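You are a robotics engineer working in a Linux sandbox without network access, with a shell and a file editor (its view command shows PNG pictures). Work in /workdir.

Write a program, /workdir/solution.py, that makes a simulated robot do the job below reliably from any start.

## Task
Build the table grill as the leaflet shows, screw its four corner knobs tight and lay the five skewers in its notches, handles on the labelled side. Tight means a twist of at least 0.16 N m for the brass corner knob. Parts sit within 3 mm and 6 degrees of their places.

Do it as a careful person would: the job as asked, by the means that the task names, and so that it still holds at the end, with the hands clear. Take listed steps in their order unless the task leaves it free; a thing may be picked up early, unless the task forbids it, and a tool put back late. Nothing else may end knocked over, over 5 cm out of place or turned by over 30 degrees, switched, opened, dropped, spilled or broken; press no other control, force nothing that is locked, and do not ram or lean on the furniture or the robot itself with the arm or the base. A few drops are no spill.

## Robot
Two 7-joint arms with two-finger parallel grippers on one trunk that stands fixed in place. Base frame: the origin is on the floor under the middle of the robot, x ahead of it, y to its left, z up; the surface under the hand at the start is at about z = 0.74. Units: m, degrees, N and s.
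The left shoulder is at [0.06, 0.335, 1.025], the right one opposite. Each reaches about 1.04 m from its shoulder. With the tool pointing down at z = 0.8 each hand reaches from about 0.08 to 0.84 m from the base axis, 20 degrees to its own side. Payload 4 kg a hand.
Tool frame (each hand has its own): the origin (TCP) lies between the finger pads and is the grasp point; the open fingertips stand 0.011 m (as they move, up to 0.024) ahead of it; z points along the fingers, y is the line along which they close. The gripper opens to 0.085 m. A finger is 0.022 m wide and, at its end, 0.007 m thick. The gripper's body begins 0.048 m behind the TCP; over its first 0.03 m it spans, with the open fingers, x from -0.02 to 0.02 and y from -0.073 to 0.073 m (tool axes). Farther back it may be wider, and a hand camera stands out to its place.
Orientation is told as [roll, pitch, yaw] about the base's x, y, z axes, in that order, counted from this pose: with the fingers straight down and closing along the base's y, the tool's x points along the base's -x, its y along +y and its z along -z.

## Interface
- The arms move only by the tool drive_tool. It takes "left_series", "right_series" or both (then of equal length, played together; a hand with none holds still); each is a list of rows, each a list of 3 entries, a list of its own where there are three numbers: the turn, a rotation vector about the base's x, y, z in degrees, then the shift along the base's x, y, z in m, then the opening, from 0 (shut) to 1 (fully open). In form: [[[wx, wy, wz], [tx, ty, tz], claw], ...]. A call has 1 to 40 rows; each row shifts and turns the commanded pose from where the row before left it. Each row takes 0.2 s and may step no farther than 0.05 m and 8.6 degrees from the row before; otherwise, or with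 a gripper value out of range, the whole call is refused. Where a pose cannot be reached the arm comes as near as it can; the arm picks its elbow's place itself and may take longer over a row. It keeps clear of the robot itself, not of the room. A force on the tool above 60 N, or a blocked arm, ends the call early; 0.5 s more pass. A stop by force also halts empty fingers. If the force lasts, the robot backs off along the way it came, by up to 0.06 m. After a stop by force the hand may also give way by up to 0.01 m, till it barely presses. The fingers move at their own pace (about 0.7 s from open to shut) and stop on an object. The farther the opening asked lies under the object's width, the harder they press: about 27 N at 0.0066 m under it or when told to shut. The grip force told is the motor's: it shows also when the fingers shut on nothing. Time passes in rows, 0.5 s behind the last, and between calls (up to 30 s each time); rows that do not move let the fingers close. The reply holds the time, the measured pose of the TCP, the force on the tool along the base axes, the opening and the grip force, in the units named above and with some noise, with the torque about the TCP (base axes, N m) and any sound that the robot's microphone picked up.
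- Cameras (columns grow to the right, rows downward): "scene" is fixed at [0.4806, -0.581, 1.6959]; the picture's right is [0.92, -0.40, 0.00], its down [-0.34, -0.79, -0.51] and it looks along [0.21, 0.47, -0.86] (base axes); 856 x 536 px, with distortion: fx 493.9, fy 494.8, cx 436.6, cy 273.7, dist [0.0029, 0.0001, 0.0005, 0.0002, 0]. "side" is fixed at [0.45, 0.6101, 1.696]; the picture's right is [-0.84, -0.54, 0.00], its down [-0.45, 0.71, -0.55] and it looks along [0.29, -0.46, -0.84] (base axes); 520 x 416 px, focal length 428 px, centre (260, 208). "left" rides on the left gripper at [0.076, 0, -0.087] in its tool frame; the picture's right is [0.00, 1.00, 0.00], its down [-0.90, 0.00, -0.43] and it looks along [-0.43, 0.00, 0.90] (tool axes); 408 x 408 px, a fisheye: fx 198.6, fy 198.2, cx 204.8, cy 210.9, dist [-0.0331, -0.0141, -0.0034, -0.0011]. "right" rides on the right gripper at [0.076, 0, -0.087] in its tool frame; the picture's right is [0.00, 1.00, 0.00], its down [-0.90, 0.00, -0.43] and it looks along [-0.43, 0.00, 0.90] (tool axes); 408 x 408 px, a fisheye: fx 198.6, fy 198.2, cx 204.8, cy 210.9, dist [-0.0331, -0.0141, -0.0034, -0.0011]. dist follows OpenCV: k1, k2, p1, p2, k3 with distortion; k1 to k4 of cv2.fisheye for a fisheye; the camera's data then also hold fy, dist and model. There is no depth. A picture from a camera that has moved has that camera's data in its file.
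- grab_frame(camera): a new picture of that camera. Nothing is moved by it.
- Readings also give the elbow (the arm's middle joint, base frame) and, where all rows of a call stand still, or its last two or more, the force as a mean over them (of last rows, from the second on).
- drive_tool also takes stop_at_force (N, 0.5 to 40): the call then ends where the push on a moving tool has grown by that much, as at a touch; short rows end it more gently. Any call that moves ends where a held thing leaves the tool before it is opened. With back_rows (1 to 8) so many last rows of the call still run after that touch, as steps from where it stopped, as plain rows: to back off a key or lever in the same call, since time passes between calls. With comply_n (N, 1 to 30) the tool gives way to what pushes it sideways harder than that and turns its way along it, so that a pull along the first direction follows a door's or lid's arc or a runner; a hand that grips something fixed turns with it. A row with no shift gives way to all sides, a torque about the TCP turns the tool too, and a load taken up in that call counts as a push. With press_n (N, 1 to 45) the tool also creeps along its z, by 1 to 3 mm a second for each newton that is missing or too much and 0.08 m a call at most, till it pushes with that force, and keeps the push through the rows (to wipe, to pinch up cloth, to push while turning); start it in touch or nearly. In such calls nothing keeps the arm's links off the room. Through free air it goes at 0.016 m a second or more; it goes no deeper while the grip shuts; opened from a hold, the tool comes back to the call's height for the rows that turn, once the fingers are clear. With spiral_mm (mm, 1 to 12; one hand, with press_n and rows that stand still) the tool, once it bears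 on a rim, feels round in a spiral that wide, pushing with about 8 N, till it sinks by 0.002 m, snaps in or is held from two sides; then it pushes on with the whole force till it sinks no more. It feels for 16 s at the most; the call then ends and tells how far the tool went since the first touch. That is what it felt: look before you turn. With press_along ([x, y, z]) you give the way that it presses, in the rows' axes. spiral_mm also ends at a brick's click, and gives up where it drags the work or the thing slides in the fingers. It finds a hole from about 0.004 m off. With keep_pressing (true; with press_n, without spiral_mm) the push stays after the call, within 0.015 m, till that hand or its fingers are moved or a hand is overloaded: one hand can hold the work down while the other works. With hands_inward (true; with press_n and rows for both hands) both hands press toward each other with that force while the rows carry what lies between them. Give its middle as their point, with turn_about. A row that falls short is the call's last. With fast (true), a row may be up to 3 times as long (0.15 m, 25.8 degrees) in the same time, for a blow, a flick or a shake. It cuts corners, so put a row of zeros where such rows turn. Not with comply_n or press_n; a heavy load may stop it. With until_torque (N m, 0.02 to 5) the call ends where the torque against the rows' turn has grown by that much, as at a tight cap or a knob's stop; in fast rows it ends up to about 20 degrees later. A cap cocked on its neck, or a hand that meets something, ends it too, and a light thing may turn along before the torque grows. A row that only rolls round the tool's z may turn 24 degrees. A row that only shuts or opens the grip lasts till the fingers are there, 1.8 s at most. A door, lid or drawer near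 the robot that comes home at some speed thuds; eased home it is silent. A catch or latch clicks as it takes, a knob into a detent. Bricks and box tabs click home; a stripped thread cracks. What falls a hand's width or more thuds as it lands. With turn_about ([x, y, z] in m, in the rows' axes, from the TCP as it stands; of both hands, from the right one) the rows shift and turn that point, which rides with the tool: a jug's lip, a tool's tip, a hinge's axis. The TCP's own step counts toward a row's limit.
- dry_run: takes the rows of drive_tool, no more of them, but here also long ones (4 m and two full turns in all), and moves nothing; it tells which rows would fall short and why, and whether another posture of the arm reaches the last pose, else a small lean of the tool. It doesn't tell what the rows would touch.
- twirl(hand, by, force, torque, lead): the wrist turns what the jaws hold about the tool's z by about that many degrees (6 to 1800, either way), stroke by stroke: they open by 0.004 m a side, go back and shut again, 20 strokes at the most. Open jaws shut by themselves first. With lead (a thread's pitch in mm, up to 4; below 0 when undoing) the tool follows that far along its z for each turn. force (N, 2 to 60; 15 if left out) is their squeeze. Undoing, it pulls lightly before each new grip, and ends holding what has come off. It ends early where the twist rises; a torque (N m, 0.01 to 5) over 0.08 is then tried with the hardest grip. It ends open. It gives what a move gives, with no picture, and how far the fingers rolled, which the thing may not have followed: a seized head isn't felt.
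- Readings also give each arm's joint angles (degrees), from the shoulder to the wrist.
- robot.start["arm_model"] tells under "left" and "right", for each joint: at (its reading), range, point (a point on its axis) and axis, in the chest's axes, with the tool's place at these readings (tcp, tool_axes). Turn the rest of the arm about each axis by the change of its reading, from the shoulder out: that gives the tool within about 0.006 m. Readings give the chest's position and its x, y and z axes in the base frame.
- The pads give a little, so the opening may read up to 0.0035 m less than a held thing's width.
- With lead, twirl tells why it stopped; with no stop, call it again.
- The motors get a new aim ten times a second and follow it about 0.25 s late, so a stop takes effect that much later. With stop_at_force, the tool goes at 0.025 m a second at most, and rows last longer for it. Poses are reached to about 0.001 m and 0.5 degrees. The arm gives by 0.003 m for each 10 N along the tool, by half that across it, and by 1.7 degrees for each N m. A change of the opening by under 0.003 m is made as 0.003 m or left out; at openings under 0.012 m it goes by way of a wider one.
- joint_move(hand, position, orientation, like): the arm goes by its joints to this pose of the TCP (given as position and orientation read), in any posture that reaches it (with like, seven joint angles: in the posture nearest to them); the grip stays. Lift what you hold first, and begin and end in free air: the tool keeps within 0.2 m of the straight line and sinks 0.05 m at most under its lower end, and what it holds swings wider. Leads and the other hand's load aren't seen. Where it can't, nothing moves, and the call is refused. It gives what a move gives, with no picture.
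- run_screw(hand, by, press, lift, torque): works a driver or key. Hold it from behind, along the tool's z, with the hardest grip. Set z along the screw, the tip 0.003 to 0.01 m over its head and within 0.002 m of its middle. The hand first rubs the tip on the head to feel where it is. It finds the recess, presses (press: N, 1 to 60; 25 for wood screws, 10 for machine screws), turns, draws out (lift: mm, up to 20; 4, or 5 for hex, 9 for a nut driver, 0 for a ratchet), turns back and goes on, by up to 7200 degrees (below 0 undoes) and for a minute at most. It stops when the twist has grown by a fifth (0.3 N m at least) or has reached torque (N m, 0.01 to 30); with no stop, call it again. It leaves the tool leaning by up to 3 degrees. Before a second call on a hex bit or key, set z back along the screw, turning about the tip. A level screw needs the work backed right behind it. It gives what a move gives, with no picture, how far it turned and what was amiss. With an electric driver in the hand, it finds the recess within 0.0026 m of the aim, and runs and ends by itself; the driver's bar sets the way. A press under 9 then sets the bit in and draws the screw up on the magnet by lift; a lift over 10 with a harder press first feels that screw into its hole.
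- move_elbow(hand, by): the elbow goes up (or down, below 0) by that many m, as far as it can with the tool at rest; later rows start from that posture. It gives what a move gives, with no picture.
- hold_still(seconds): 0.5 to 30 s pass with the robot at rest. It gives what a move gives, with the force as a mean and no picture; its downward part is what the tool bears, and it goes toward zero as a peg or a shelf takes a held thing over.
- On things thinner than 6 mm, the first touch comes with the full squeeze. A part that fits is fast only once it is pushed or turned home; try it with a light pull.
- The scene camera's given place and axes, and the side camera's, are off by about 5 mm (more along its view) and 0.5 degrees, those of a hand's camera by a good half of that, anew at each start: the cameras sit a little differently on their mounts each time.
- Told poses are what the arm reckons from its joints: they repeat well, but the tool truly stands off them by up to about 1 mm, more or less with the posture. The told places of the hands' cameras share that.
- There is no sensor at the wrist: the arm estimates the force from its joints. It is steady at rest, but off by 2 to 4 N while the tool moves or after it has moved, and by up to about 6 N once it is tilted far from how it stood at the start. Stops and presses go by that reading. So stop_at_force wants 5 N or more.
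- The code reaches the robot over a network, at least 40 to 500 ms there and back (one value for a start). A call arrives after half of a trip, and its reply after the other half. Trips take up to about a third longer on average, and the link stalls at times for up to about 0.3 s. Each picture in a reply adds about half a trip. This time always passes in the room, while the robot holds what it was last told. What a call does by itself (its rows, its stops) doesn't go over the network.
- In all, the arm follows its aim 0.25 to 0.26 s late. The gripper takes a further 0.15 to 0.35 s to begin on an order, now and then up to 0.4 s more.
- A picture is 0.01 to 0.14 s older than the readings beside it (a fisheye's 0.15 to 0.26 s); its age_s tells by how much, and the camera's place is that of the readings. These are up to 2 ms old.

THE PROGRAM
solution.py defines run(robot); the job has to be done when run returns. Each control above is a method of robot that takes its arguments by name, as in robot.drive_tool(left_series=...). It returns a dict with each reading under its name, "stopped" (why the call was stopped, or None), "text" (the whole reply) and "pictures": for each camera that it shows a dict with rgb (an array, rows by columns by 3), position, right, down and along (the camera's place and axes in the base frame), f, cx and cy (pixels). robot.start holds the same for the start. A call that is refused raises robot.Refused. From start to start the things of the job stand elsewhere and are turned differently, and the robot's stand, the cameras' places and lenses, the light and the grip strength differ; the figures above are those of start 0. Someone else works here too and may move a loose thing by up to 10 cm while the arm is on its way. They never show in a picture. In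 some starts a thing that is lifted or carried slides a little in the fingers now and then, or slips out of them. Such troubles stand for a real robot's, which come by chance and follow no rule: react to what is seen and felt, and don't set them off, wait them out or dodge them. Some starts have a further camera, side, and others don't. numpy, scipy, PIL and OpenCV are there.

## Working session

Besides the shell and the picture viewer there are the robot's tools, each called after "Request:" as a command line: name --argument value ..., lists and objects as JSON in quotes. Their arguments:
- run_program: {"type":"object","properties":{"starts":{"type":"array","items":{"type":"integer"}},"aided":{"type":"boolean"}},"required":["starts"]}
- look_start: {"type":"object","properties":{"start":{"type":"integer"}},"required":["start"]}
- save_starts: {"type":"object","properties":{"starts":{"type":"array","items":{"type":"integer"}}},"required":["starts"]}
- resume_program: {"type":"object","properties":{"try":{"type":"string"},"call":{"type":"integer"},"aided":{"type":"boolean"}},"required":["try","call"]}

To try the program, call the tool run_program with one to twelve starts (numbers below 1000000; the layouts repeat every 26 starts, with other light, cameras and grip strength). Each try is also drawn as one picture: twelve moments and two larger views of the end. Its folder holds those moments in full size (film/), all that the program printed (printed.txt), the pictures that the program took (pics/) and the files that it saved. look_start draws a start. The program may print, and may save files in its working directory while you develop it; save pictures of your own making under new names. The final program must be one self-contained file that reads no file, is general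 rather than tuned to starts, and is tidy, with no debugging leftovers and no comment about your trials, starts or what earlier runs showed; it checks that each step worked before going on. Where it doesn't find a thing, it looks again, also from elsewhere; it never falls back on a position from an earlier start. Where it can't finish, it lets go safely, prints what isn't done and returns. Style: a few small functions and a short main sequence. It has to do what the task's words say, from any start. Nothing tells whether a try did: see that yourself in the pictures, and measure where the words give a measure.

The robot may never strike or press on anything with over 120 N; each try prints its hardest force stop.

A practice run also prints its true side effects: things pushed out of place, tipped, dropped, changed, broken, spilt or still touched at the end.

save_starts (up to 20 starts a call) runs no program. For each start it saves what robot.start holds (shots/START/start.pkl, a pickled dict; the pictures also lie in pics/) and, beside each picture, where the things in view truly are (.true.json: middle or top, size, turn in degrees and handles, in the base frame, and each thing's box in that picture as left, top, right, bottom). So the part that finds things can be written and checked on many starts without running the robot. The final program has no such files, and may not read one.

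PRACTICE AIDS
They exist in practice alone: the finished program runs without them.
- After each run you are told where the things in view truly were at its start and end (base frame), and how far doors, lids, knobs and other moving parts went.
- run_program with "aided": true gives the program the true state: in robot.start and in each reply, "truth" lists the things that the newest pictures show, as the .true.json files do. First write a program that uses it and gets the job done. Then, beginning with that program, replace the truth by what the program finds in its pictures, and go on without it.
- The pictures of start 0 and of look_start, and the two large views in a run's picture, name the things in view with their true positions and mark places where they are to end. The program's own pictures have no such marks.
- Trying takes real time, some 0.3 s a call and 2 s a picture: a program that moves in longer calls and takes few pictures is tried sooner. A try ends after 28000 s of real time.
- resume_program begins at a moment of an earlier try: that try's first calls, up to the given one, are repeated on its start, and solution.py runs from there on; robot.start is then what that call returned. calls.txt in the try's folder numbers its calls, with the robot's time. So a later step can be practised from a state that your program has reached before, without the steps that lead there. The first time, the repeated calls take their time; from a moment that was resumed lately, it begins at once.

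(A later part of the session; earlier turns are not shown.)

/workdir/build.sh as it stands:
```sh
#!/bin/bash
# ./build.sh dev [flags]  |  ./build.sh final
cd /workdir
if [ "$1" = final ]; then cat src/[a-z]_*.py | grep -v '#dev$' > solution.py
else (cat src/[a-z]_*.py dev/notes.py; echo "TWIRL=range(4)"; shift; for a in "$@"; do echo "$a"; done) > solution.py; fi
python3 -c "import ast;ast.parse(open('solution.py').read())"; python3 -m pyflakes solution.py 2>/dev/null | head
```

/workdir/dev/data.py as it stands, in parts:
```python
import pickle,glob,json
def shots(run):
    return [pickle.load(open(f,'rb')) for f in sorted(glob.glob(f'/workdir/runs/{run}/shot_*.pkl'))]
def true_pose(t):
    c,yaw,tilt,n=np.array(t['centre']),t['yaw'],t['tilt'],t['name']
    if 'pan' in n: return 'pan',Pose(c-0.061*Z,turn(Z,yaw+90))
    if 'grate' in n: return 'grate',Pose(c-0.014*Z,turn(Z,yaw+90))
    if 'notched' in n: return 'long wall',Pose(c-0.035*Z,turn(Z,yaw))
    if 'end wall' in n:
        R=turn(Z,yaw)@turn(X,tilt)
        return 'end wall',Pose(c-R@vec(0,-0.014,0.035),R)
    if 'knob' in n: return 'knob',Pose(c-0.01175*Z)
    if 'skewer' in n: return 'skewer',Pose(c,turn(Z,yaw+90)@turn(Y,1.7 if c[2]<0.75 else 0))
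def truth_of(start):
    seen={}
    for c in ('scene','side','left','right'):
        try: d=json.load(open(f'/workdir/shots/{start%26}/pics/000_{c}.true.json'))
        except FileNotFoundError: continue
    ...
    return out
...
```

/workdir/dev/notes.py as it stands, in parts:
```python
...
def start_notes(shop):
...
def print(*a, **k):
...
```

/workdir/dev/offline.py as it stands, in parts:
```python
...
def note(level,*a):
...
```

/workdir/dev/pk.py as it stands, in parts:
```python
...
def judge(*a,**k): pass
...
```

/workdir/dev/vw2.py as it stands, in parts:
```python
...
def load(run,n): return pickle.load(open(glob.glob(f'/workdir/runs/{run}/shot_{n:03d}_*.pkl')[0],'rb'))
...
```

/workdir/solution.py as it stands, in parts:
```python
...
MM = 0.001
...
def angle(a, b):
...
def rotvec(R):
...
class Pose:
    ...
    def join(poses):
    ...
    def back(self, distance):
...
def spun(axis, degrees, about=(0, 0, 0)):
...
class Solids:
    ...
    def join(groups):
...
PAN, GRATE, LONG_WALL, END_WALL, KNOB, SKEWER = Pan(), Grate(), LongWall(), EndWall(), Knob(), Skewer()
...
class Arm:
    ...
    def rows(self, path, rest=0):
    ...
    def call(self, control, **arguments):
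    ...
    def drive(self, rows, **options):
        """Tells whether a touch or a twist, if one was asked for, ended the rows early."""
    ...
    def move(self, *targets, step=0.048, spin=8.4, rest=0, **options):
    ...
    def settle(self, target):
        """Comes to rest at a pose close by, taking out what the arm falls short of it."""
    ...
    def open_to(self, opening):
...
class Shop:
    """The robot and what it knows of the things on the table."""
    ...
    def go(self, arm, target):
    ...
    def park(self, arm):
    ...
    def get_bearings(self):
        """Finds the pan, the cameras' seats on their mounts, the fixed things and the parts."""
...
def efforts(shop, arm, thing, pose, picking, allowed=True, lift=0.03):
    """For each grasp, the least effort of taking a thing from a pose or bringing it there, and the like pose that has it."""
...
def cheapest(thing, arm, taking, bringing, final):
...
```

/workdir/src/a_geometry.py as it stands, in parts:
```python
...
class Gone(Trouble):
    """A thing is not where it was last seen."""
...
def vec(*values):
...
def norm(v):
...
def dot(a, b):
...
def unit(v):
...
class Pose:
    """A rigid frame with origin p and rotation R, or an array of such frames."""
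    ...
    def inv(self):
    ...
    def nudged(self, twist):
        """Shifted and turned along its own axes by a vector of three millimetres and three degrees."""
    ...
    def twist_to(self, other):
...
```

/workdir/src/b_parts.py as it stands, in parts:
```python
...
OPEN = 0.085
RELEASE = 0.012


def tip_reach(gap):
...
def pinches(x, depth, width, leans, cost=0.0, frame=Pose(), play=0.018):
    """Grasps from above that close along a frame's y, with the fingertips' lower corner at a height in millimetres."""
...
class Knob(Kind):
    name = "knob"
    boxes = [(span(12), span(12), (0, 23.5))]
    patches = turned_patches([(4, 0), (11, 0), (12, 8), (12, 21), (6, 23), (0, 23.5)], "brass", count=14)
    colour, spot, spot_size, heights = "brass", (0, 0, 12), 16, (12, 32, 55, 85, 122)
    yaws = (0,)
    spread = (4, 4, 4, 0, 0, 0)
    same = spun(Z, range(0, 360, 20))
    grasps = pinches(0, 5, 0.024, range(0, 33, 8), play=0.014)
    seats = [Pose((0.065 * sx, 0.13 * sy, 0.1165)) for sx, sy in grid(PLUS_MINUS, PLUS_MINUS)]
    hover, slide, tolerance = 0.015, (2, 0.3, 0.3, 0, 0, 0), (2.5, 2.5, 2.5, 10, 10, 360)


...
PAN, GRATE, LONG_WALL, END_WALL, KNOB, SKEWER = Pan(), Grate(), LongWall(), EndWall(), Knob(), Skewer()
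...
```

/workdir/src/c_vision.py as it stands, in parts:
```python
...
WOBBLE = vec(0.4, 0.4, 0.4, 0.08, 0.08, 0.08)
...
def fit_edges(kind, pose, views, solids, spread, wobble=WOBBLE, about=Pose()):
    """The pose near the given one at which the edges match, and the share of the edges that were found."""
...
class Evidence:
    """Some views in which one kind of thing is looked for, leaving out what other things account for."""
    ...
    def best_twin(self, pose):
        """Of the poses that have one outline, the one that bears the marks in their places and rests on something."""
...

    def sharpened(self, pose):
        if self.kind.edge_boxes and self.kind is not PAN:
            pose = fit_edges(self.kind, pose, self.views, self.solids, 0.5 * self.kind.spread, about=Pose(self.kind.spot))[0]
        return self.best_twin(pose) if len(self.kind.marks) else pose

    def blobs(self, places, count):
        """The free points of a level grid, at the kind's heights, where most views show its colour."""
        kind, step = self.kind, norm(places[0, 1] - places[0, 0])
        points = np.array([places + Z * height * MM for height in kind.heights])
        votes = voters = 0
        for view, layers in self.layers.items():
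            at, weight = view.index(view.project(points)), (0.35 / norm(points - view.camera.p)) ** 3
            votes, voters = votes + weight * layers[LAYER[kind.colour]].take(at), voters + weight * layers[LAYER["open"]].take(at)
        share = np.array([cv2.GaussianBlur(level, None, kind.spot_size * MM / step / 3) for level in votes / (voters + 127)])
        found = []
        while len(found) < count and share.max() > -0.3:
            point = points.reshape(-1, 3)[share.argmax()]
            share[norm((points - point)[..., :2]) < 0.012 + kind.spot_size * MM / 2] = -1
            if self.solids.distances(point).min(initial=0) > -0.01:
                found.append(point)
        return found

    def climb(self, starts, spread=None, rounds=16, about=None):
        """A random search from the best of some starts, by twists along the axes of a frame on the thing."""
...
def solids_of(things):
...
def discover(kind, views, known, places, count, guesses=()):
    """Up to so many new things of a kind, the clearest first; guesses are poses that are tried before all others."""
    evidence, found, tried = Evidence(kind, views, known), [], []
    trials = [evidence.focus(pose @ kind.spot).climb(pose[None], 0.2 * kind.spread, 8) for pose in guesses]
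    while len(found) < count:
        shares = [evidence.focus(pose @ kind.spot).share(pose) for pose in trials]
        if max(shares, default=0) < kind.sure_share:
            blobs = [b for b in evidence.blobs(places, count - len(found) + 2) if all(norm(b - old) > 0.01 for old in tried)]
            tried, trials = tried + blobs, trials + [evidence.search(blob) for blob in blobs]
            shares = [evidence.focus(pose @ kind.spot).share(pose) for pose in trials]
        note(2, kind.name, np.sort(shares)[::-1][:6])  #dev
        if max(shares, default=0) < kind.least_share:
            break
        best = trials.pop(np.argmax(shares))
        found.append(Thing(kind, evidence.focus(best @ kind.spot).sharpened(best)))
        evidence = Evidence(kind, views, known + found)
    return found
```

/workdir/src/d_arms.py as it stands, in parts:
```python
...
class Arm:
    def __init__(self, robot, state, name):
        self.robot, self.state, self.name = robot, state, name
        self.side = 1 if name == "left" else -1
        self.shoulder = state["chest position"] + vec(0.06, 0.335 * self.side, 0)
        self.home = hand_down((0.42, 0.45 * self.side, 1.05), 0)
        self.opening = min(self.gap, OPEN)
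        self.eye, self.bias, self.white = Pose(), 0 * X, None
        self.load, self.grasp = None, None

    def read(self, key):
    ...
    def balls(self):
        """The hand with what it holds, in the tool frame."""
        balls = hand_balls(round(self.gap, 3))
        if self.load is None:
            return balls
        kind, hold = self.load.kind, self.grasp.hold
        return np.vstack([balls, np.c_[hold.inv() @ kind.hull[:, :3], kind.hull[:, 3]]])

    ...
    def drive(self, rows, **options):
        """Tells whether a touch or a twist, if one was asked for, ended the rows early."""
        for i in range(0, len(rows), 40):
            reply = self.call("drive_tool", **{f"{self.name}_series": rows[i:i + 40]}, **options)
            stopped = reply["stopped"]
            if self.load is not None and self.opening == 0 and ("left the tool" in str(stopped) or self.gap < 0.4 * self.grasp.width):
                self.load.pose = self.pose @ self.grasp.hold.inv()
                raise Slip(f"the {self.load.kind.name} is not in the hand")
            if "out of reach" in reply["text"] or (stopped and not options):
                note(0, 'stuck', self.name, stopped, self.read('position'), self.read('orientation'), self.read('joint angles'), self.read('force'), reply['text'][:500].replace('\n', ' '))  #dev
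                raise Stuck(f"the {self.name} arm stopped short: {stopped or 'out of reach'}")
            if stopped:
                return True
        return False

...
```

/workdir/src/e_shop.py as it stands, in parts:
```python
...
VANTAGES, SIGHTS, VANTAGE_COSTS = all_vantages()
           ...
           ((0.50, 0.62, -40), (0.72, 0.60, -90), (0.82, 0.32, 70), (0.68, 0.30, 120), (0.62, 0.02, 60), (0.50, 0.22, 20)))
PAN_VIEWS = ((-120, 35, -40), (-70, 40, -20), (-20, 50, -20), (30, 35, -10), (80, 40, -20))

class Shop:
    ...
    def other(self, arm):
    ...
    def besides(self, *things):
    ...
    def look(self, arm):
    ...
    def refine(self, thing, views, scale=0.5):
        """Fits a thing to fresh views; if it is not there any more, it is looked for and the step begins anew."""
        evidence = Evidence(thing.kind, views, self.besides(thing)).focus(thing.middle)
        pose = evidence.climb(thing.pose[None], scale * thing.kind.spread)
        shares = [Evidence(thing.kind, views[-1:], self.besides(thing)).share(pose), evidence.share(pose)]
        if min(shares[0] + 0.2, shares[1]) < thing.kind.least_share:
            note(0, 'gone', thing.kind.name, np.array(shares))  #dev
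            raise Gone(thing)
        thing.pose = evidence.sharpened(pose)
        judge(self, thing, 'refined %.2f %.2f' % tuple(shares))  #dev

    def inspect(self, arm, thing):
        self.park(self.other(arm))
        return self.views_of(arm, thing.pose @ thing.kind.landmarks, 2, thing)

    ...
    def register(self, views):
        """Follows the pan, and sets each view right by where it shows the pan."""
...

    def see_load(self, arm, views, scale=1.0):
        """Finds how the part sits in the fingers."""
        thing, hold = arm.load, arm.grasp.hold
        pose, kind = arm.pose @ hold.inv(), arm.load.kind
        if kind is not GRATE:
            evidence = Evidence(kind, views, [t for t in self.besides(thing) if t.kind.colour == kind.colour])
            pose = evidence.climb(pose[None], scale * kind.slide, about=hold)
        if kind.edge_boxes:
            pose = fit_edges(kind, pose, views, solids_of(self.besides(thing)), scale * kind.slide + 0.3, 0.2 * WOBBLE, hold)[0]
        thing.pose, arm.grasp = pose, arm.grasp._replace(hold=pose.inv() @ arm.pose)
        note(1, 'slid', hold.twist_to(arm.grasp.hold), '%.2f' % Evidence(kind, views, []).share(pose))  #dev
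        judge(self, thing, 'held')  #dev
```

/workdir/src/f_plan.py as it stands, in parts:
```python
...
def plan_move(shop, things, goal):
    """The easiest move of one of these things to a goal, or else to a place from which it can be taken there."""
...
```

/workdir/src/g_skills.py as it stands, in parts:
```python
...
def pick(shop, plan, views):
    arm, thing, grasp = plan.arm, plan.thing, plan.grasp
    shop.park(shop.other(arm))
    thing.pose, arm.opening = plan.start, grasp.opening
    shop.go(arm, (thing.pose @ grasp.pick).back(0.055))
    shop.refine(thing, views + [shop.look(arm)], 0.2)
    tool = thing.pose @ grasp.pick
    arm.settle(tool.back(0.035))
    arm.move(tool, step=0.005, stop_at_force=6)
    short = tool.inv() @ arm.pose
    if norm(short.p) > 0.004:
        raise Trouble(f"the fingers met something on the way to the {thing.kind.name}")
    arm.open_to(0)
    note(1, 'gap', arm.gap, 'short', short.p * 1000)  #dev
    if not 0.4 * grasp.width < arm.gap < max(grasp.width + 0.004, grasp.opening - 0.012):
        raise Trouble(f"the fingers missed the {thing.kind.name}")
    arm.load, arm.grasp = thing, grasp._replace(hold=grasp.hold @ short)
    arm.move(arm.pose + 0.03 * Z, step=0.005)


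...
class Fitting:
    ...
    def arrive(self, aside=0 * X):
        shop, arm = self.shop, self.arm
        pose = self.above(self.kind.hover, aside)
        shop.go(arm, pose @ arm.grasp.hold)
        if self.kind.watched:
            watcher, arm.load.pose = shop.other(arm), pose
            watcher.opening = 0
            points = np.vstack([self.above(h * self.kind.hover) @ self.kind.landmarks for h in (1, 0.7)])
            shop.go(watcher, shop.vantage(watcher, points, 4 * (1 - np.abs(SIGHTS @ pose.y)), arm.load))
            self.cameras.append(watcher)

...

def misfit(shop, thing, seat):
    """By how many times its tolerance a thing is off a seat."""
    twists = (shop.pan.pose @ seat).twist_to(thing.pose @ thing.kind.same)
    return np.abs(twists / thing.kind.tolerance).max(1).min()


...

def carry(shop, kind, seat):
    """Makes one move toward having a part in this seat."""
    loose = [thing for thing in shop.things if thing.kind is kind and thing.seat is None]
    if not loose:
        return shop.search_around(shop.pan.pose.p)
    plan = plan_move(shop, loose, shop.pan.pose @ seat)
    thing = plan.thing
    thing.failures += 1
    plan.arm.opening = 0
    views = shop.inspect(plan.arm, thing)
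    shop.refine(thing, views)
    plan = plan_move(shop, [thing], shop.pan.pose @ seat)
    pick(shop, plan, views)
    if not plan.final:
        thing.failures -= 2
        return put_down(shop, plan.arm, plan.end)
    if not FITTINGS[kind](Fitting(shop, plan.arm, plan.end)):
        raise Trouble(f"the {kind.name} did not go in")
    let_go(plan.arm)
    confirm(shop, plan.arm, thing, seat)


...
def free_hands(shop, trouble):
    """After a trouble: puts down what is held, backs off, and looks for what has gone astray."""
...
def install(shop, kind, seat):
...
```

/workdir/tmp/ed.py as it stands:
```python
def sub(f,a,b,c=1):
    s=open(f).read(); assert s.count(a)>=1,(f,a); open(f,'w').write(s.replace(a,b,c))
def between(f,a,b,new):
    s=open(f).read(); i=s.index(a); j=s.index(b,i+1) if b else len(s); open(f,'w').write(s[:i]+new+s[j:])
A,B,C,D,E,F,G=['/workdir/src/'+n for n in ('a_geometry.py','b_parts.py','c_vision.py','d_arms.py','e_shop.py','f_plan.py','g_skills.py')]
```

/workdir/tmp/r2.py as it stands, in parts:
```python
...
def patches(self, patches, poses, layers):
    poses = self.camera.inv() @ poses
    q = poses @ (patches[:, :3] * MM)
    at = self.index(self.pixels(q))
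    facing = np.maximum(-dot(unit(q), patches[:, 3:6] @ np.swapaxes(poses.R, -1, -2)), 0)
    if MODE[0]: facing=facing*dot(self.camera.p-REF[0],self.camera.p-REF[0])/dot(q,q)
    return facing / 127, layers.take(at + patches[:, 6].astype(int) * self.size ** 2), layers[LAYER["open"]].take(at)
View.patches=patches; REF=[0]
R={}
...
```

View /workdir/tmp/o.png

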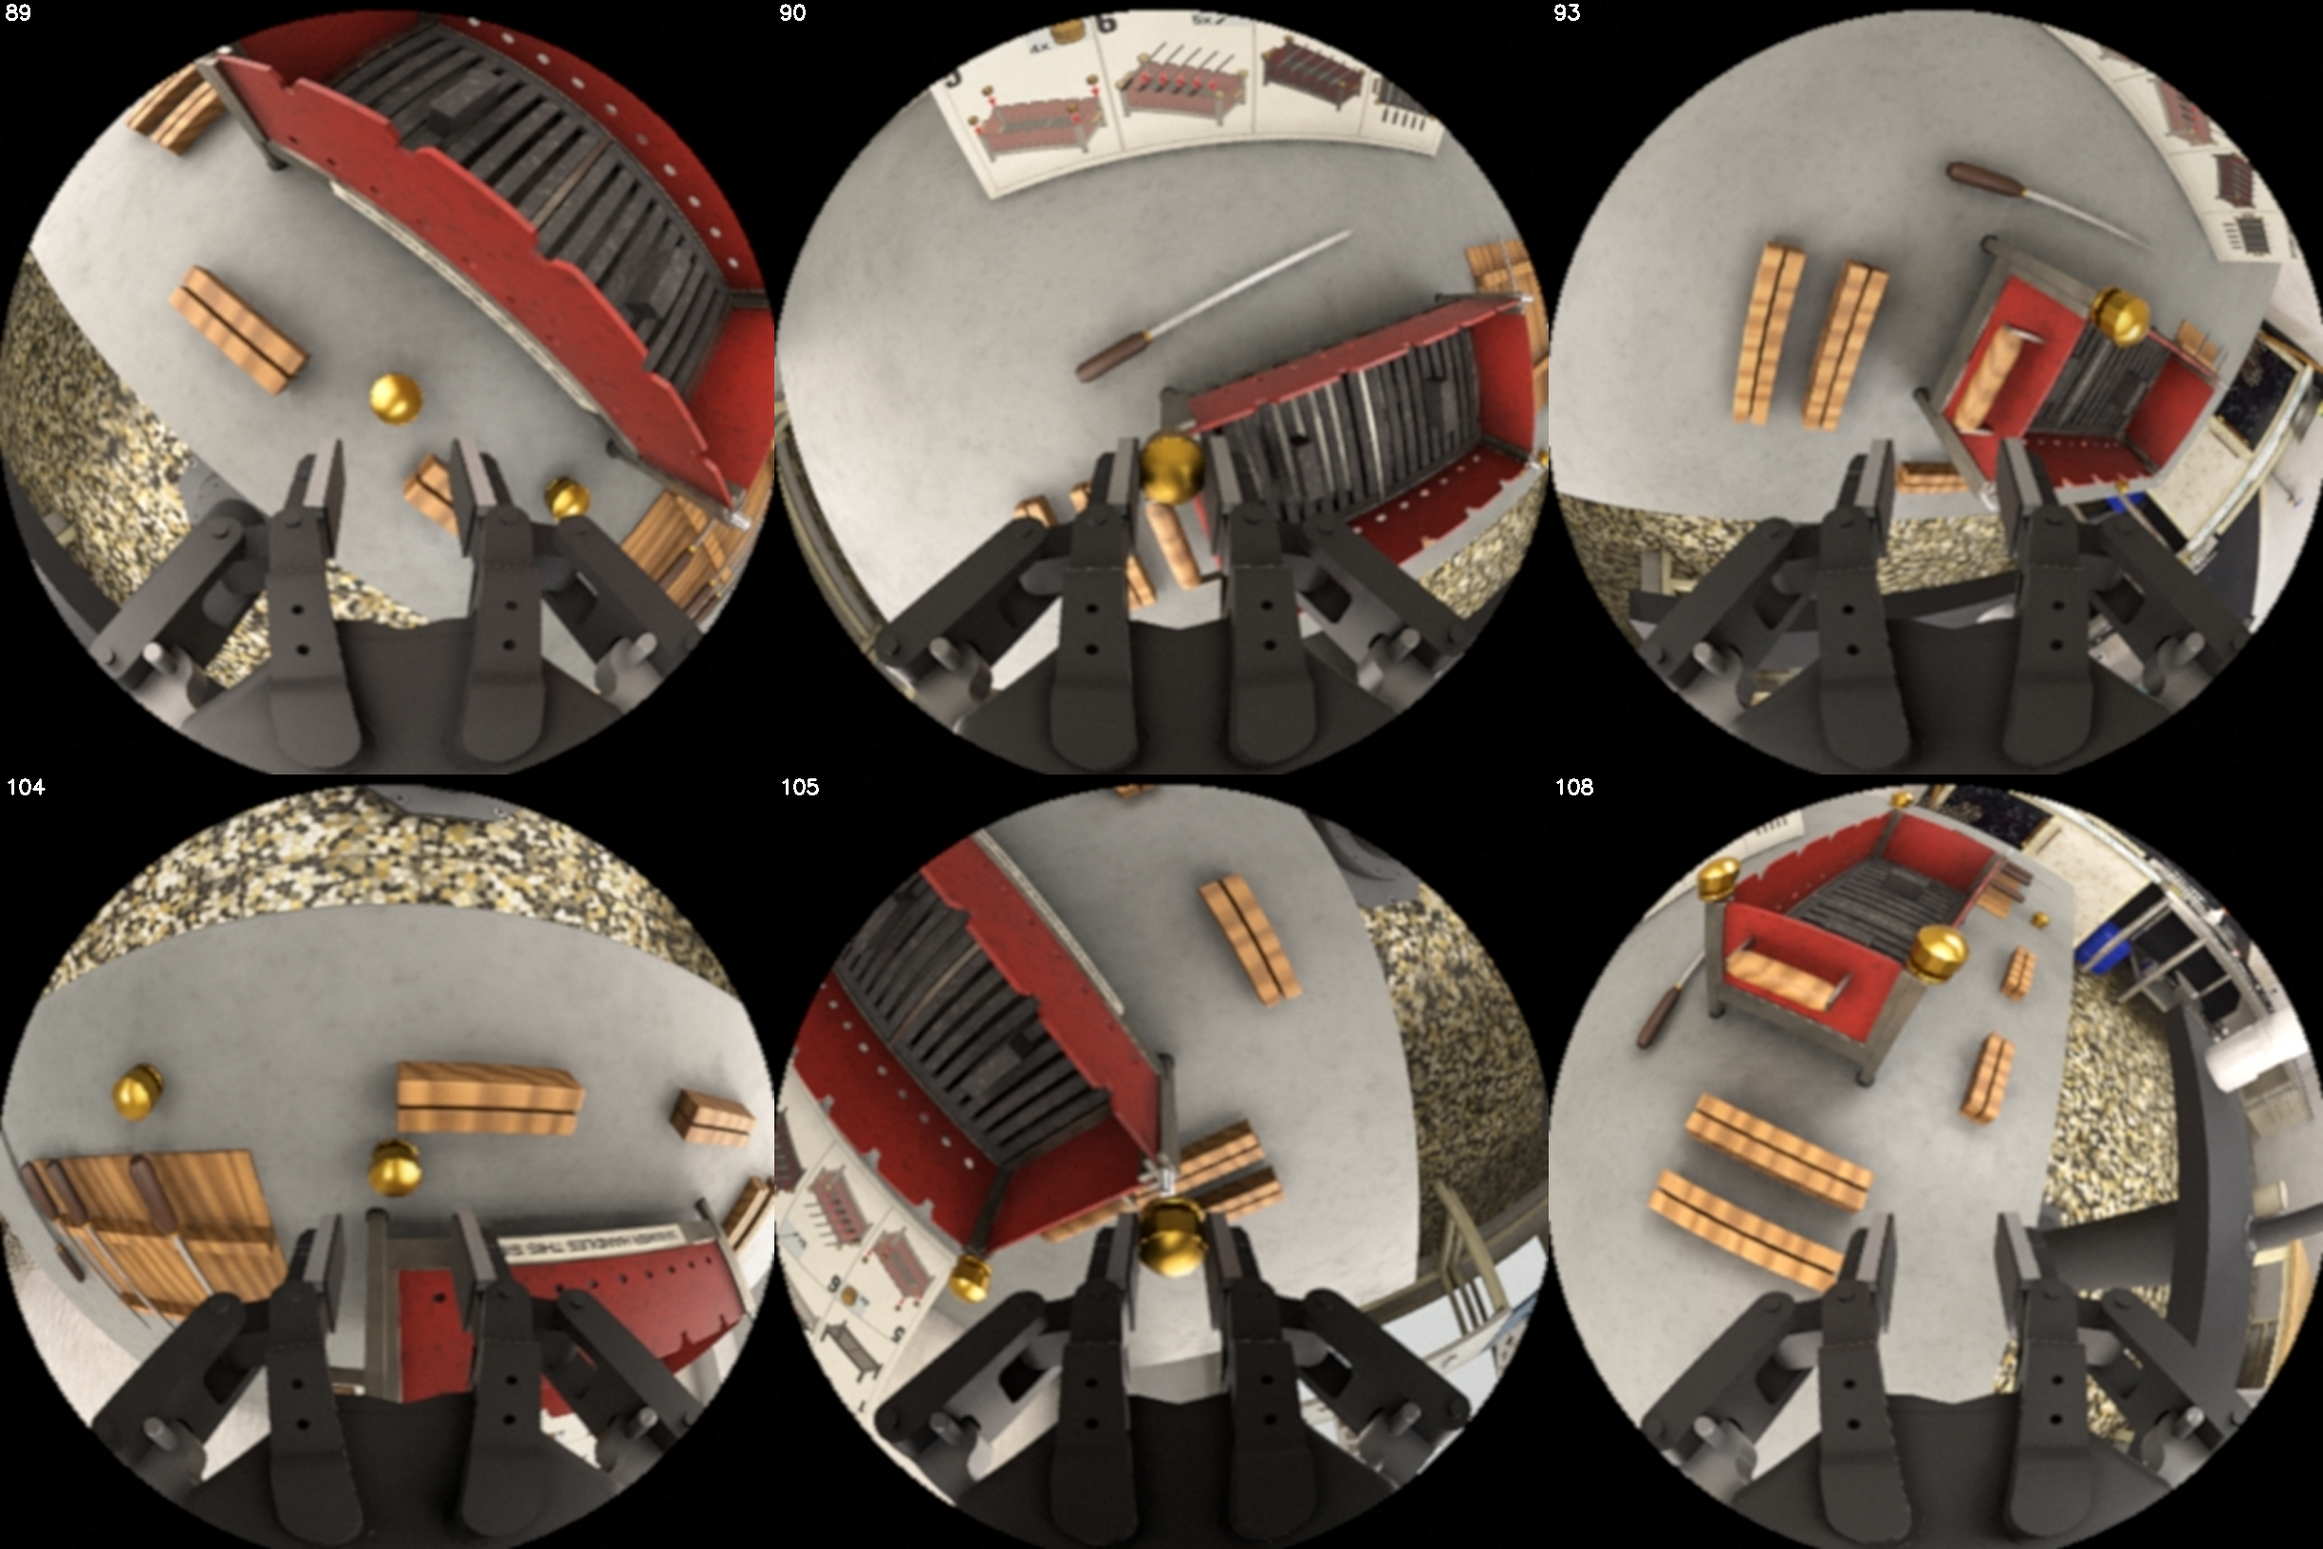

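```bash
cd /workdir && cat tmp/v5.py; cat dev/offline.py; cp -r src tmp/src_bak1
cat > tmp/e20.py <<'E'
from ed import *
sub(C,'''        facing = np.maximum(-dot(unit(q), patches[:, 3:6] @ np.swapaxes(poses.R, -1, -2)), 0)
''','''        facing = np.maximum(-dot(unit(q), patches[:, 3:6] @ np.swapaxes(poses.R, -1, -2)), 0)
        facing *= dot(q, q).reshape(-1, len(patches)).mean(0) / dot(q, q)
''')
between(C,'    def sharpened(self, pose):','    def blobs(','''    def sharpened(self, pose, expected=None):
        """A pose made precise by the edges, and the share of them found; an expected pose wins where it does as well."""
        kind, share = self.kind, 0.0
        if kind.edge_boxes and kind is not PAN:
            fit = functools.partial(fit_edges, kind, views=self.views, solids=self.solids, spread=kind.spread / 2, about=Pose(kind.spot))
            pose, share = fit(pose)
            if expected is not None:
                pose, share = max(fit(expected), (pose, share - 0.05), key=lambda result: result[1])
        return self.best_twin(pose) if len(kind.marks) else pose, share

''')
sub(C,'.sharpened(best)))','.sharpened(best)[0]))')
between(E,'        shares = [Evidence(thing.kind, views[-1:]','    def inspect(','''        shares = [Evidence(thing.kind, views[-1:], self.besides(thing)).share(pose), evidence.share(pose)]
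        pose, edges = evidence.sharpened(pose, thing.pose)
        if min(shares[0] + 0.2, max(shares[1], edges - 0.3)) < thing.kind.least_share:
            note(0, 'gone', thing.kind.name, '%.2f %.2f %.2f' % (*shares, edges))  #dev
            raise Gone(thing)
        thing.pose = pose
        judge(self, thing, 'refined %.2f %.2f %.2f' % (*shares, edges))  #dev

''')
between(E,'    def see_load(',None,'''    def see_load(self, arm, views, scale=1.0):
        """Finds how the part sits between the fingers, which leave it free only to slide along their pads."""
        thing, kind, hold, tool = arm.load, arm.load.kind, arm.grasp.hold, views[0].correction @ arm.pose
        pose = tool @ hold.inv()
        if kind is not GRATE:
            evidence = Evidence(kind, views, [t for t in self.besides(thing) if t.kind.colour == kind.colour])
            pose = evidence.climb(pose[None], scale * kind.slide, about=hold)
        if kind.edge_boxes:
            pose = fit_edges(kind, pose, views, solids_of(self.besides(thing)), scale * kind.slide + 0.3, 0.2 * WOBBLE, hold)[0]
        slid = hold.twist_to(pose.inv() @ tool)
        thing.pose, arm.hold = pose, pose.inv() @ arm.pose
        arm.grasp = arm.grasp._replace(hold=hold.nudged(slid * IN_PADS))
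        note(1, 'slid', slid, '%.2f' % Evidence(kind, views, []).share(pose))  #dev
        judge(self, thing, 'held')  #dev
''')
sub(B,'RELEASE = 0.012\n','RELEASE = 0.012\nIN_PADS = vec(1, 0, 1, 0, 1, 0)     # the twists that keep a thing flat on the pads\n')
sub(E,'PAN_VIEWS = ((-120, 35, -40), (-70, 40, -20), (-20, 50, -20), (30, 35, -10), (80, 40, -20))','PAN_VIEWS = ((-125, 25, -90), (-70, 35, -80), (-20, 25, -20), (20, 40, 30), (65, 22, 10))')
sub(D,'self.load, self.grasp = None, None','self.load, self.grasp = None, None\n        self.hold = None     # the tool\'s pose, as the arm reckons it, in the load\'s frame')
sub(D,'''        kind, hold = self.load.kind, self.grasp.hold
        return np.vstack([balls, np.c_[hold.inv() @ kind.hull[:, :3], kind.hull[:, 3]]])''','''        hull = self.load.kind.hull
        return np.vstack([balls, np.c_[self.hold.inv() @ hull[:, :3], hull[:, 3]]])''')
sub(D,'self.pose @ self.grasp.hold.inv()','self.pose @ self.hold.inv()')
s=open(G).read().replace('arm.grasp.hold','arm.hold'); open(G,'w').write(s)
sub(G,'    arm.load, arm.grasp = thing, grasp._replace(hold=grasp.hold @ short)\n','    arm.load, arm.hold = thing, grasp.hold.nudged(short * IN_PADS)\n    arm.grasp = grasp._replace(hold=arm.hold)\n')
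sub(G,'short = tool.inv() @ arm.pose\n    if norm(short.p) > 0.004:','short = tool.twist_to(arm.pose)\n    if norm(short[:3]) > 4:')
sub(G,"'short', short.p * 1000)","'short', short)")
sub(G,'4 * (1 - np.abs(SIGHTS @ pose.y))','4 * (1 - np.abs(SIGHTS @ arm.pose.y))')
sub(B,'grasps = pinches(0, 5, 0.024, range(0, 33, 8), play=0.014)','grasps = pinches(0, 5, 0.024, (0, 5, 10, 16, 24, 32, 40), play=0.014)')
sub(B,'hover, slide, tolerance = 0.015, (2, 0.3, 0.3, 0, 0, 0), (2.5, 2.5, 2.5, 10, 10, 360)','hover, watched, slide, tolerance = 0.015, True, (2, 0.3, 1, 0, 0, 0), (3, 3, 3.5, 10, 10, 360)')
sub(G,'''    plan = plan_move(shop, loose, shop.pan.pose @ seat)
    thing = plan.thing
    thing.failures += 1
    plan.arm.opening = 0
    views = shop.inspect(plan.arm, thing)
    shop.refine(thing, views)
''','''    in_the_way = [thing for thing in loose if norm(thing.middle - shop.pan.pose @ seat @ kind.spot) < kind.hover + 0.01]
    plan = plan_move(shop, in_the_way or loose, shop.pan.pose @ seat)
    thing = plan.thing
    thing.failures += 1
    plan.arm.opening = 0
    views = shop.inspect(plan.arm, thing)
    if in_the_way:
        shop.register(views)
    shop.refine(thing, views)
    if seated(shop, thing, seat):
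        return
''')
between(G,'def misfit(','def carry(','''def seated(shop, thing, seat):
    """Tells whether a thing, as last seen, is in a seat, and notes it if so."""
    twists = (shop.pan.pose @ seat).twist_to(thing.pose @ thing.kind.same)
    misfit = np.abs(twists / thing.kind.tolerance).max(1).min()
    if misfit < 10: note(0, 'misfit', thing.kind.name, '%.2f' % misfit)  #dev
    if misfit < 1:
        thing.seat, thing.pose = seat, shop.pan.pose @ seat
    return misfit < 1


def confirm(shop, arm, thing, seat):
    views = [shop.look(shop.other(arm))] if thing.kind.watched else []
    views += shop.inspect(arm, thing)
    shop.register(views)
    shop.refine(thing, views, 0.3)
    return seated(shop, thing, seat)


''')
E
cd tmp && python3 e20.py && cd .. && ./build.sh dev
```

```text
exec(open('dev/offline.py').read())
for s in map(int,sys.argv[1].split(',')):
    arms,V,T=calibrated(s); t0=time.time(); known=[Thing(PAN,T)]
    ev=Evidence(BENCH,V,known); b=ev.climb(Pose(T.p+grid(np.arange(-.12,.13,.012),np.arange(-.12,.13,.012),[0]))); print(s,'B%.0f %.2f'%(norm(T.twist_to(b)),ev.share(b)),end='')
    ev=Evidence(LEAFLET,V,known); ev.focus(b@vec(0.2,0,0.1),8)
    l=ev.climb(Pose.join([Pose(b@grid(np.arange(.15,.28,.015),np.arange(-.2,.21,.015),[0]),turn(Z,y))@LEAFLET.upright for y in (-8,0,8)])); print(' F',((b.inv()@l).p*1000).round(),'%.2f'%ev.share(l),end='')
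    known+=[Thing(BENCH,b),Thing(LEAFLET,l)]
    for k,n in ((LONG_WALL,2),(END_WALL,2),(GRATE,2),(KNOB,4),(SKEWER,5)):
        f=discover(k,V,known,level_grid(b,(-0.24,0.4),(-0.61,0.61)),n,[b@h for h in k.homes]); known+=f
        print(' |',k.name[0].upper(),'MISSING'*(len(f)<n),errs(f,s),end='')
    pickle.dump([(t.kind.name,t.pose) for t in known],open(f'tmp/found_{s}.pkl','wb'))
    print(' t%.0f'%(time.time()-t0))
import sys,time,types; sys.path.insert(0,'/workdir/dev'); import vw
for f in ('a_geometry','b_parts','c_vision'): exec(open(f'/workdir/src/{f}.py').read())
exec(open('/workdir/dev/data.py').read())
import os; DEBUG=os.environ.get('D')
def note(level,*a):
    if DEBUG: print('   ',*a)
KINDS={k.name:k for k in (PAN,GRATE,LONG_WALL,END_WALL,KNOB,SKEWER)}
class FakeArm:
    def __init__(s,name): s.name=name; s.eye=Pose(); s.gap=0.0; s.white=None; s.bias=0*X
def views_of(run):
    arms={n:FakeArm(n) for n in ('left','right')}; V=[]
    for tag,c,pic,st in shots(run):
        if c in arms:
            arms[c].gap=st[c+'_finger_gap']; v=View(pic,arms[c],np.zeros((0,4))); v.tag=tag; v.truth=st.get('truth'); V.append(v)
    for a in arms.values():
        if any(v.arm is a for v in V): a.white=table_colour([v for v in V if v.arm is a])
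    return list(arms.values()),V
def places(x0,x1,y0,y1,step=0.004): 
    xs,ys=np.arange(x0,x1,step),np.arange(y0,y1,step); return grid(xs,ys,[TABLE]).reshape(len(xs),len(ys),3)
NOTHING=Solids(Pose(np.zeros((1,3))),np.zeros((1,3)))
def draw(view,things,scale=2):
    im=cv2.resize(np.ascontiguousarray(view.rgb[:,:,::-1]),None,fx=scale,fy=scale,interpolation=cv2.INTER_CUBIC)
    for k,p in things:
        q=k.patches[:,:3]*MM; P=np.vstack([k.edges[:,0],np.reshape(k.marks,(-1,7))[:,:3]*MM]) if k.edge_boxes else np.vstack([q[np.abs(dot(unit(k.patches[:,3:6]),unit(p.inv()@view.camera.p-q)))<0.3],k.line_points])
        for u in view.project(p@P): cv2.circle(im,tuple(((u+0.5)*scale-0.5).round().astype(int).tolist()),0,(0,255,0),-1)
    return im

def calibrated(s):
    arms,V=views_of(f'017_start{s}'); T=[p for n,p in truth_of(s) if n=='pan'][0]
    try: d=pickle.load(open(f'/workdir/tmp/cal_{s}.pkl','rb'))
    except FileNotFoundError:
        d=[]
        for a in arms: q=calibrate(a,T,[v for v in V if v.arm is a],NOTHING); d.append((a.eye,T.p-q.p))
        pickle.dump(d,open(f'/workdir/tmp/cal_{s}.pkl','wb'))
    for a,(e,b) in zip(arms,d): a.eye,a.bias=e,b
    return arms,V,T
def err(thing,s):
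    k=thing.kind; c=[p for n,p in truth_of(s) if n==k.name]; T=min(c,key=lambda p:norm(p@k.spot-thing.pose@k.spot))
    tw=(T@Pose(k.spot)).twist_to(thing.pose@Pose.join([k.twins[i]@k.same for i in range(len(k.twins))])@Pose(k.spot)); i=(norm(tw)+0.1*(np.arange(len(tw))>=len(k.same))).argmin()
    return tw[i],i//len(k.same)

def errs(f,s):
    return ' '.join('%.0f/%.0f%s'%(norm(e[:3]),norm(e[3:]),'T%d'%i if i else '') for e,i in [err(t,s) for t in f])
```

```bash
cd /workdir && cat > build.sh <<'E'
#!/bin/bash
# ./build.sh dev [experiment.py]  |  ./build.sh final
cd /workdir
if [ "$1" = final ]; then cat src/[a-z]_*.py | grep -v '#dev$' > solution.py
else cat src/[a-z]_*.py dev/notes.py $2 > solution.py; fi
python3 -c "import ast;ast.parse(open('solution.py').read())"; python3 -m pyflakes solution.py 2>/dev/null | head
E
sed -i '/not in TWIRL/d' src/g_skills.py
python3 - <<'E'
import pickle,json
for s in range(26):
    d=pickle.load(open(f'/workdir/shots/{s}/start.pkl','rb')); t=json.load(open(f'/workdir/shots/{s}/pics/000_scene.true.json'))
    print(s,d['left_position'],[x['centre'][:2] for x in t['things'] if 'pan' in x['name']],end='; ')
E
cat > dev/x20.py <<'E'

def short_text(r):
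    return ' | '.join(l for l in r['text'].split('\n') if not l.startswith(('left_', 'right_', 'chest', 'time')))[:600]
def knob_truth(arm, p):
    arm.call('grab_frame', camera=arm.name)
    l = [t for t in arm.state.get('truth', []) if 'knob' in t['name'] and norm(t['centre'] - p) < 0.04]
    return [(t['centre'], t['yaw'], t['tilt']) for t in l]
def approach(shop, knob, lean=None):
    allowed = True if lean is None else np.array([abs(angle(g.hold.z, -Z) - lean) < 1 for g in KNOB.grasps])
    options = [(arm, efforts(shop, arm, knob, shop.pan.pose @ knob.seat, True, allowed)) for arm in shop.arms]
    plan = min((cheapest(knob, arm, effort, effort, True) for arm, effort in options), key=lambda plan: plan.cost)
    arm, tool = plan.arm, plan.start @ plan.grasp.hold
    note(0, 'approach', arm.name, plan.cost, angle(tool.z, -Z))
    shop.park(shop.other(arm))
    arm.opening = plan.grasp.opening
    shop.go(arm, tool.back(0.035))
    arm.settle(tool.back(0.03))
    arm.move(tool, step=0.005, stop_at_force=6)
    return arm, tool
def tw(arm, tool, p, **k):
    r = arm.call('twirl', hand=arm.name, lead=1.0, **k)
    note(0, 'twirl', k, 'off', (arm.pose.p - tool.p) * 1000, tool.twist_to(arm.pose)[3:], 'gap %.4f' % arm.gap, arm.read('joint angles'), short_text(r), knob_truth(arm, p))
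    return r
def leave(arm):
    arm.open_to(0.038); arm.move(arm.pose.back(0.04), step=0.015)
def by_twirl(shop, knob, lean=None, by=720, more=(), n=6):
    arm, tool = approach(shop, knob, lean)
    for _ in range(n):
        if tw(arm, tool, knob.middle, by=by, force=15, torque=0.2)['stopped']: break
    for t in more:
        tw(arm, tool, knob.middle, by=90, force=15, torque=t)
    leave(arm)
def arc(tool, centre, a, b, size):
    t = np.linspace(a, b, int(abs(b - a) / size) + 2)[1:]
    return spun(Z, t, centre) @ tool + np.outer(t - a, Z) * MM / 360 * (b < a)
def by_strokes(shop, knob, lean=None, half=45, fast_turns=3, tq=0.15):
    arm, tool = approach(shop, knob, lean)
    centre, at, total, hits = knob.pose.p, 0, 0, 0
    while total < 360 * 7.2 and hits < 2:
        base = tool + -Z * MM * total / 360
        arm.opening = 0.034
        arm.drive(arm.rows(arm.pose[None], 1) * (total > 0) + arm.rows(Pose.join([arm.pose, arc(base, centre, at, half, 22)]), 1), fast=True)
        arm.open_to(0)
        g, t0 = arm.gap, arm.read('ft_torque')
        fast = total < 360 * fast_turns
        stopped = arm.drive(arm.rows(Pose.join([arm.pose, arc(base, centre, half, -half, 22 if fast else 8)])), **({'fast': True} if fast else {'until_torque': tq}))
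        at = rotvec(arm.pose.R @ base.R.T)[2]
        total += half - at
        hits = hits + 1 if stopped else 0
        note(0, 'stroke %.0f tot %.0f gap %.4f %.4f' % (half - at, total, g, arm.gap), t0, arm.read('ft_torque'), arm.read('force'), short_text(arm.state) if stopped else '', knob_truth(arm, centre) if total % 360 < 2 * half or stopped else '')
    arm.open_to(0.034)
    arm.move(*arc(base, centre, at, 0, 8), rest=1)
    for _ in range(2):
        tw(arm, tool, knob.middle, by=40, force=15, torque=0.2)
    leave(arm)
def run(robot):
    shop = Shop(robot)
    start_notes(shop)
    key = min(KEYS, key=lambda k: norm(vec(*KEYS[k]) - robot.start['left_position']))
    shop.get_bearings()
    def knob(i, f, *a, **k):
        t = install(shop, KNOB, KNOB.seats[i])
        try: f(shop, t, *a, **k)
        except Trouble as e:
            print('trouble', e); free_hands(shop, e)
    if key == 0:
        knob(2, by_twirl, 0, more=(0.2,)); knob(3, by_twirl, 0, more=(0.3, 0.45, 0.7, 1.0, 1.5))
    if key == 1:
        knob(0, by_twirl, 10, by=180, n=14); knob(1, by_twirl, 16, by=90, n=8)
    if key == 4:
        knob(0, by_strokes, 16); knob(1, by_strokes, 16, half=30, tq=0.2)
    if key == 11:
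        knob(2, by_strokes, 0, half=60); knob(3, by_strokes, 0, half=60, tq=0.25)
    if key in (7, 18):
        for kind in (LONG_WALL, SKEWER):
            for seat in kind.seats:
                install(shop, kind, seat)
    for arm in shop.arms:
        shop.park(arm)
E
python3 - <<'E' >> dev/notes.py
import pickle
print('KEYS =',{s:list(map(float,pickle.load(open(f'/workdir/shots/{s}/start.pkl','rb'))['left_position'])) for s in range(26)})
E
./build.sh dev dev/x20.py; python3 tmp/v5.py 2,3,6,19
```

```text
0 [0.4419, 0.1268, 1.0612] [[0.705, 0.035]]; 1 [0.4462, 0.1102, 1.0862] [[0.705, -0.015]]; 2 [0.5416, 0.0495, 1.0967] [[0.705, -0.065]]; 3 [0.5029, 0.2048, 1.0571] [[0.705, 0.135]]; 4 [0.495, 0.2255, 1.0127] [[0.705, 0.035]]; 5 [0.4924, 0.2299, 1.0405] [[0.705, 0.035]]; 6 [0.5216, 0.1518, 1.0177] [[0.705, -0.015]]; 7 [0.5286, 0.1261, 1.0177] [[0.755, -0.015]]; 8 [0.4113, 0.2056, 1.0898] []; 9 [0.4223, 0.181, 1.1117] [[0.705, 0.035]]; 10 [0.4531, 0.0794, 1.0262] [[0.755, -0.065]]; 11 [0.4995, 0.2139, 1.0402] [[0.705, -0.015]]; 12 [0.5112, 0.1847, 1.033] [[0.705, 0.035]]; 13 [0.4725, 0.2691, 1.0501] [[0.705, 0.035]]; 14 [0.4883, 0.2399, 1.0089] [[0.705, 0.135]]; 15 [0.4676, 0.2768, 1.0192] [[0.705, 0.135]]; 16 [0.4636, 0.2835, 1.1047] [[0.705, 0.135]]; 17 [0.4733, 0.2674, 1.0507] [[0.705, 0.135]]; 18 [0.4199, 0.1867, 1.0712] [[0.705, -0.015]]; 19 [0.4407, 0.1301, 1.0624] [[0.705, -0.015]]; 20 [0.4416, 0.1284, 1.0755] [[0.705, -0.015]]; 21 [0.4907, 0.2334, 1.0686] [[0.705, 0.035]]; 22 [0.4777, 0.26, 1.056] [[0.705, 0.035]]; 23 [0.4461, 0.1105, 1.1121] [[0.705, 0.035]]; 24 [0.3246, 0.5567, 1.0609] [[0.755, -0.015]]; 25 [0.4935, 0.2263, 1.0649] [[0.705, 0.135]]; 2 B1 0.42 F [191.  80.   2.] 0.16 | L  2/1 11/6 | E  2/0 1/0 | G  1/2 3/2 | K  1/0 2/0 1/0 1/0 | S  134/89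 3/10 1/5 3/0 9/6 t19
3 B1 0.37 F [227. -81.  -1.] 0.15 | L  0/0 1/0 | E  1/0 1/1 | G  10/3 2/2 | K  0/0 1/0 1/0 2/0 | S  1/3 3/9 2/7 14/7 2/6 t18
6 B1 0.41 F [220. -51.   3.] 0.12 | L  1/0 1/0 | E  5/5 1/0 | G  1/1 3/5 | K  1/0 1/0 0/0 1/0 | S  1/1 2/3 3/1 3/1 5/1 t18
19 B1 0.25 F [ 188. -105.    4.] 0.19 | L  4/1 1/1 | E  2/2 0/1 | G  9/3 2/1 | K  1/0 1/0 1/0 1/0 | S  3/1 3/1 4/2 4/2 2/1 t23
```

```bash
cd /workdir && mkdir -p tmp/old && sed 's#/workdir/src/#/workdir/tmp/src_bak1/#' dev/offline.py > tmp/old/offline.py && sed "s#dev/offline.py#tmp/old/offline.py#; s#tmp/found_#tmp/old/found_#" tmp/v5.py > tmp/old/v5.py && (python3 tmp/old/v5.py 2,3,6,19,10,13,16,18,22,23,24 > tmp/old.txt 2>&1; python3 tmp/v5.py 2,3,6,19,10,13,16,18,22,23,24 > tmp/new.txt 2>&1) > /dev/null 2>&1 &
```

```text
(no output)
```

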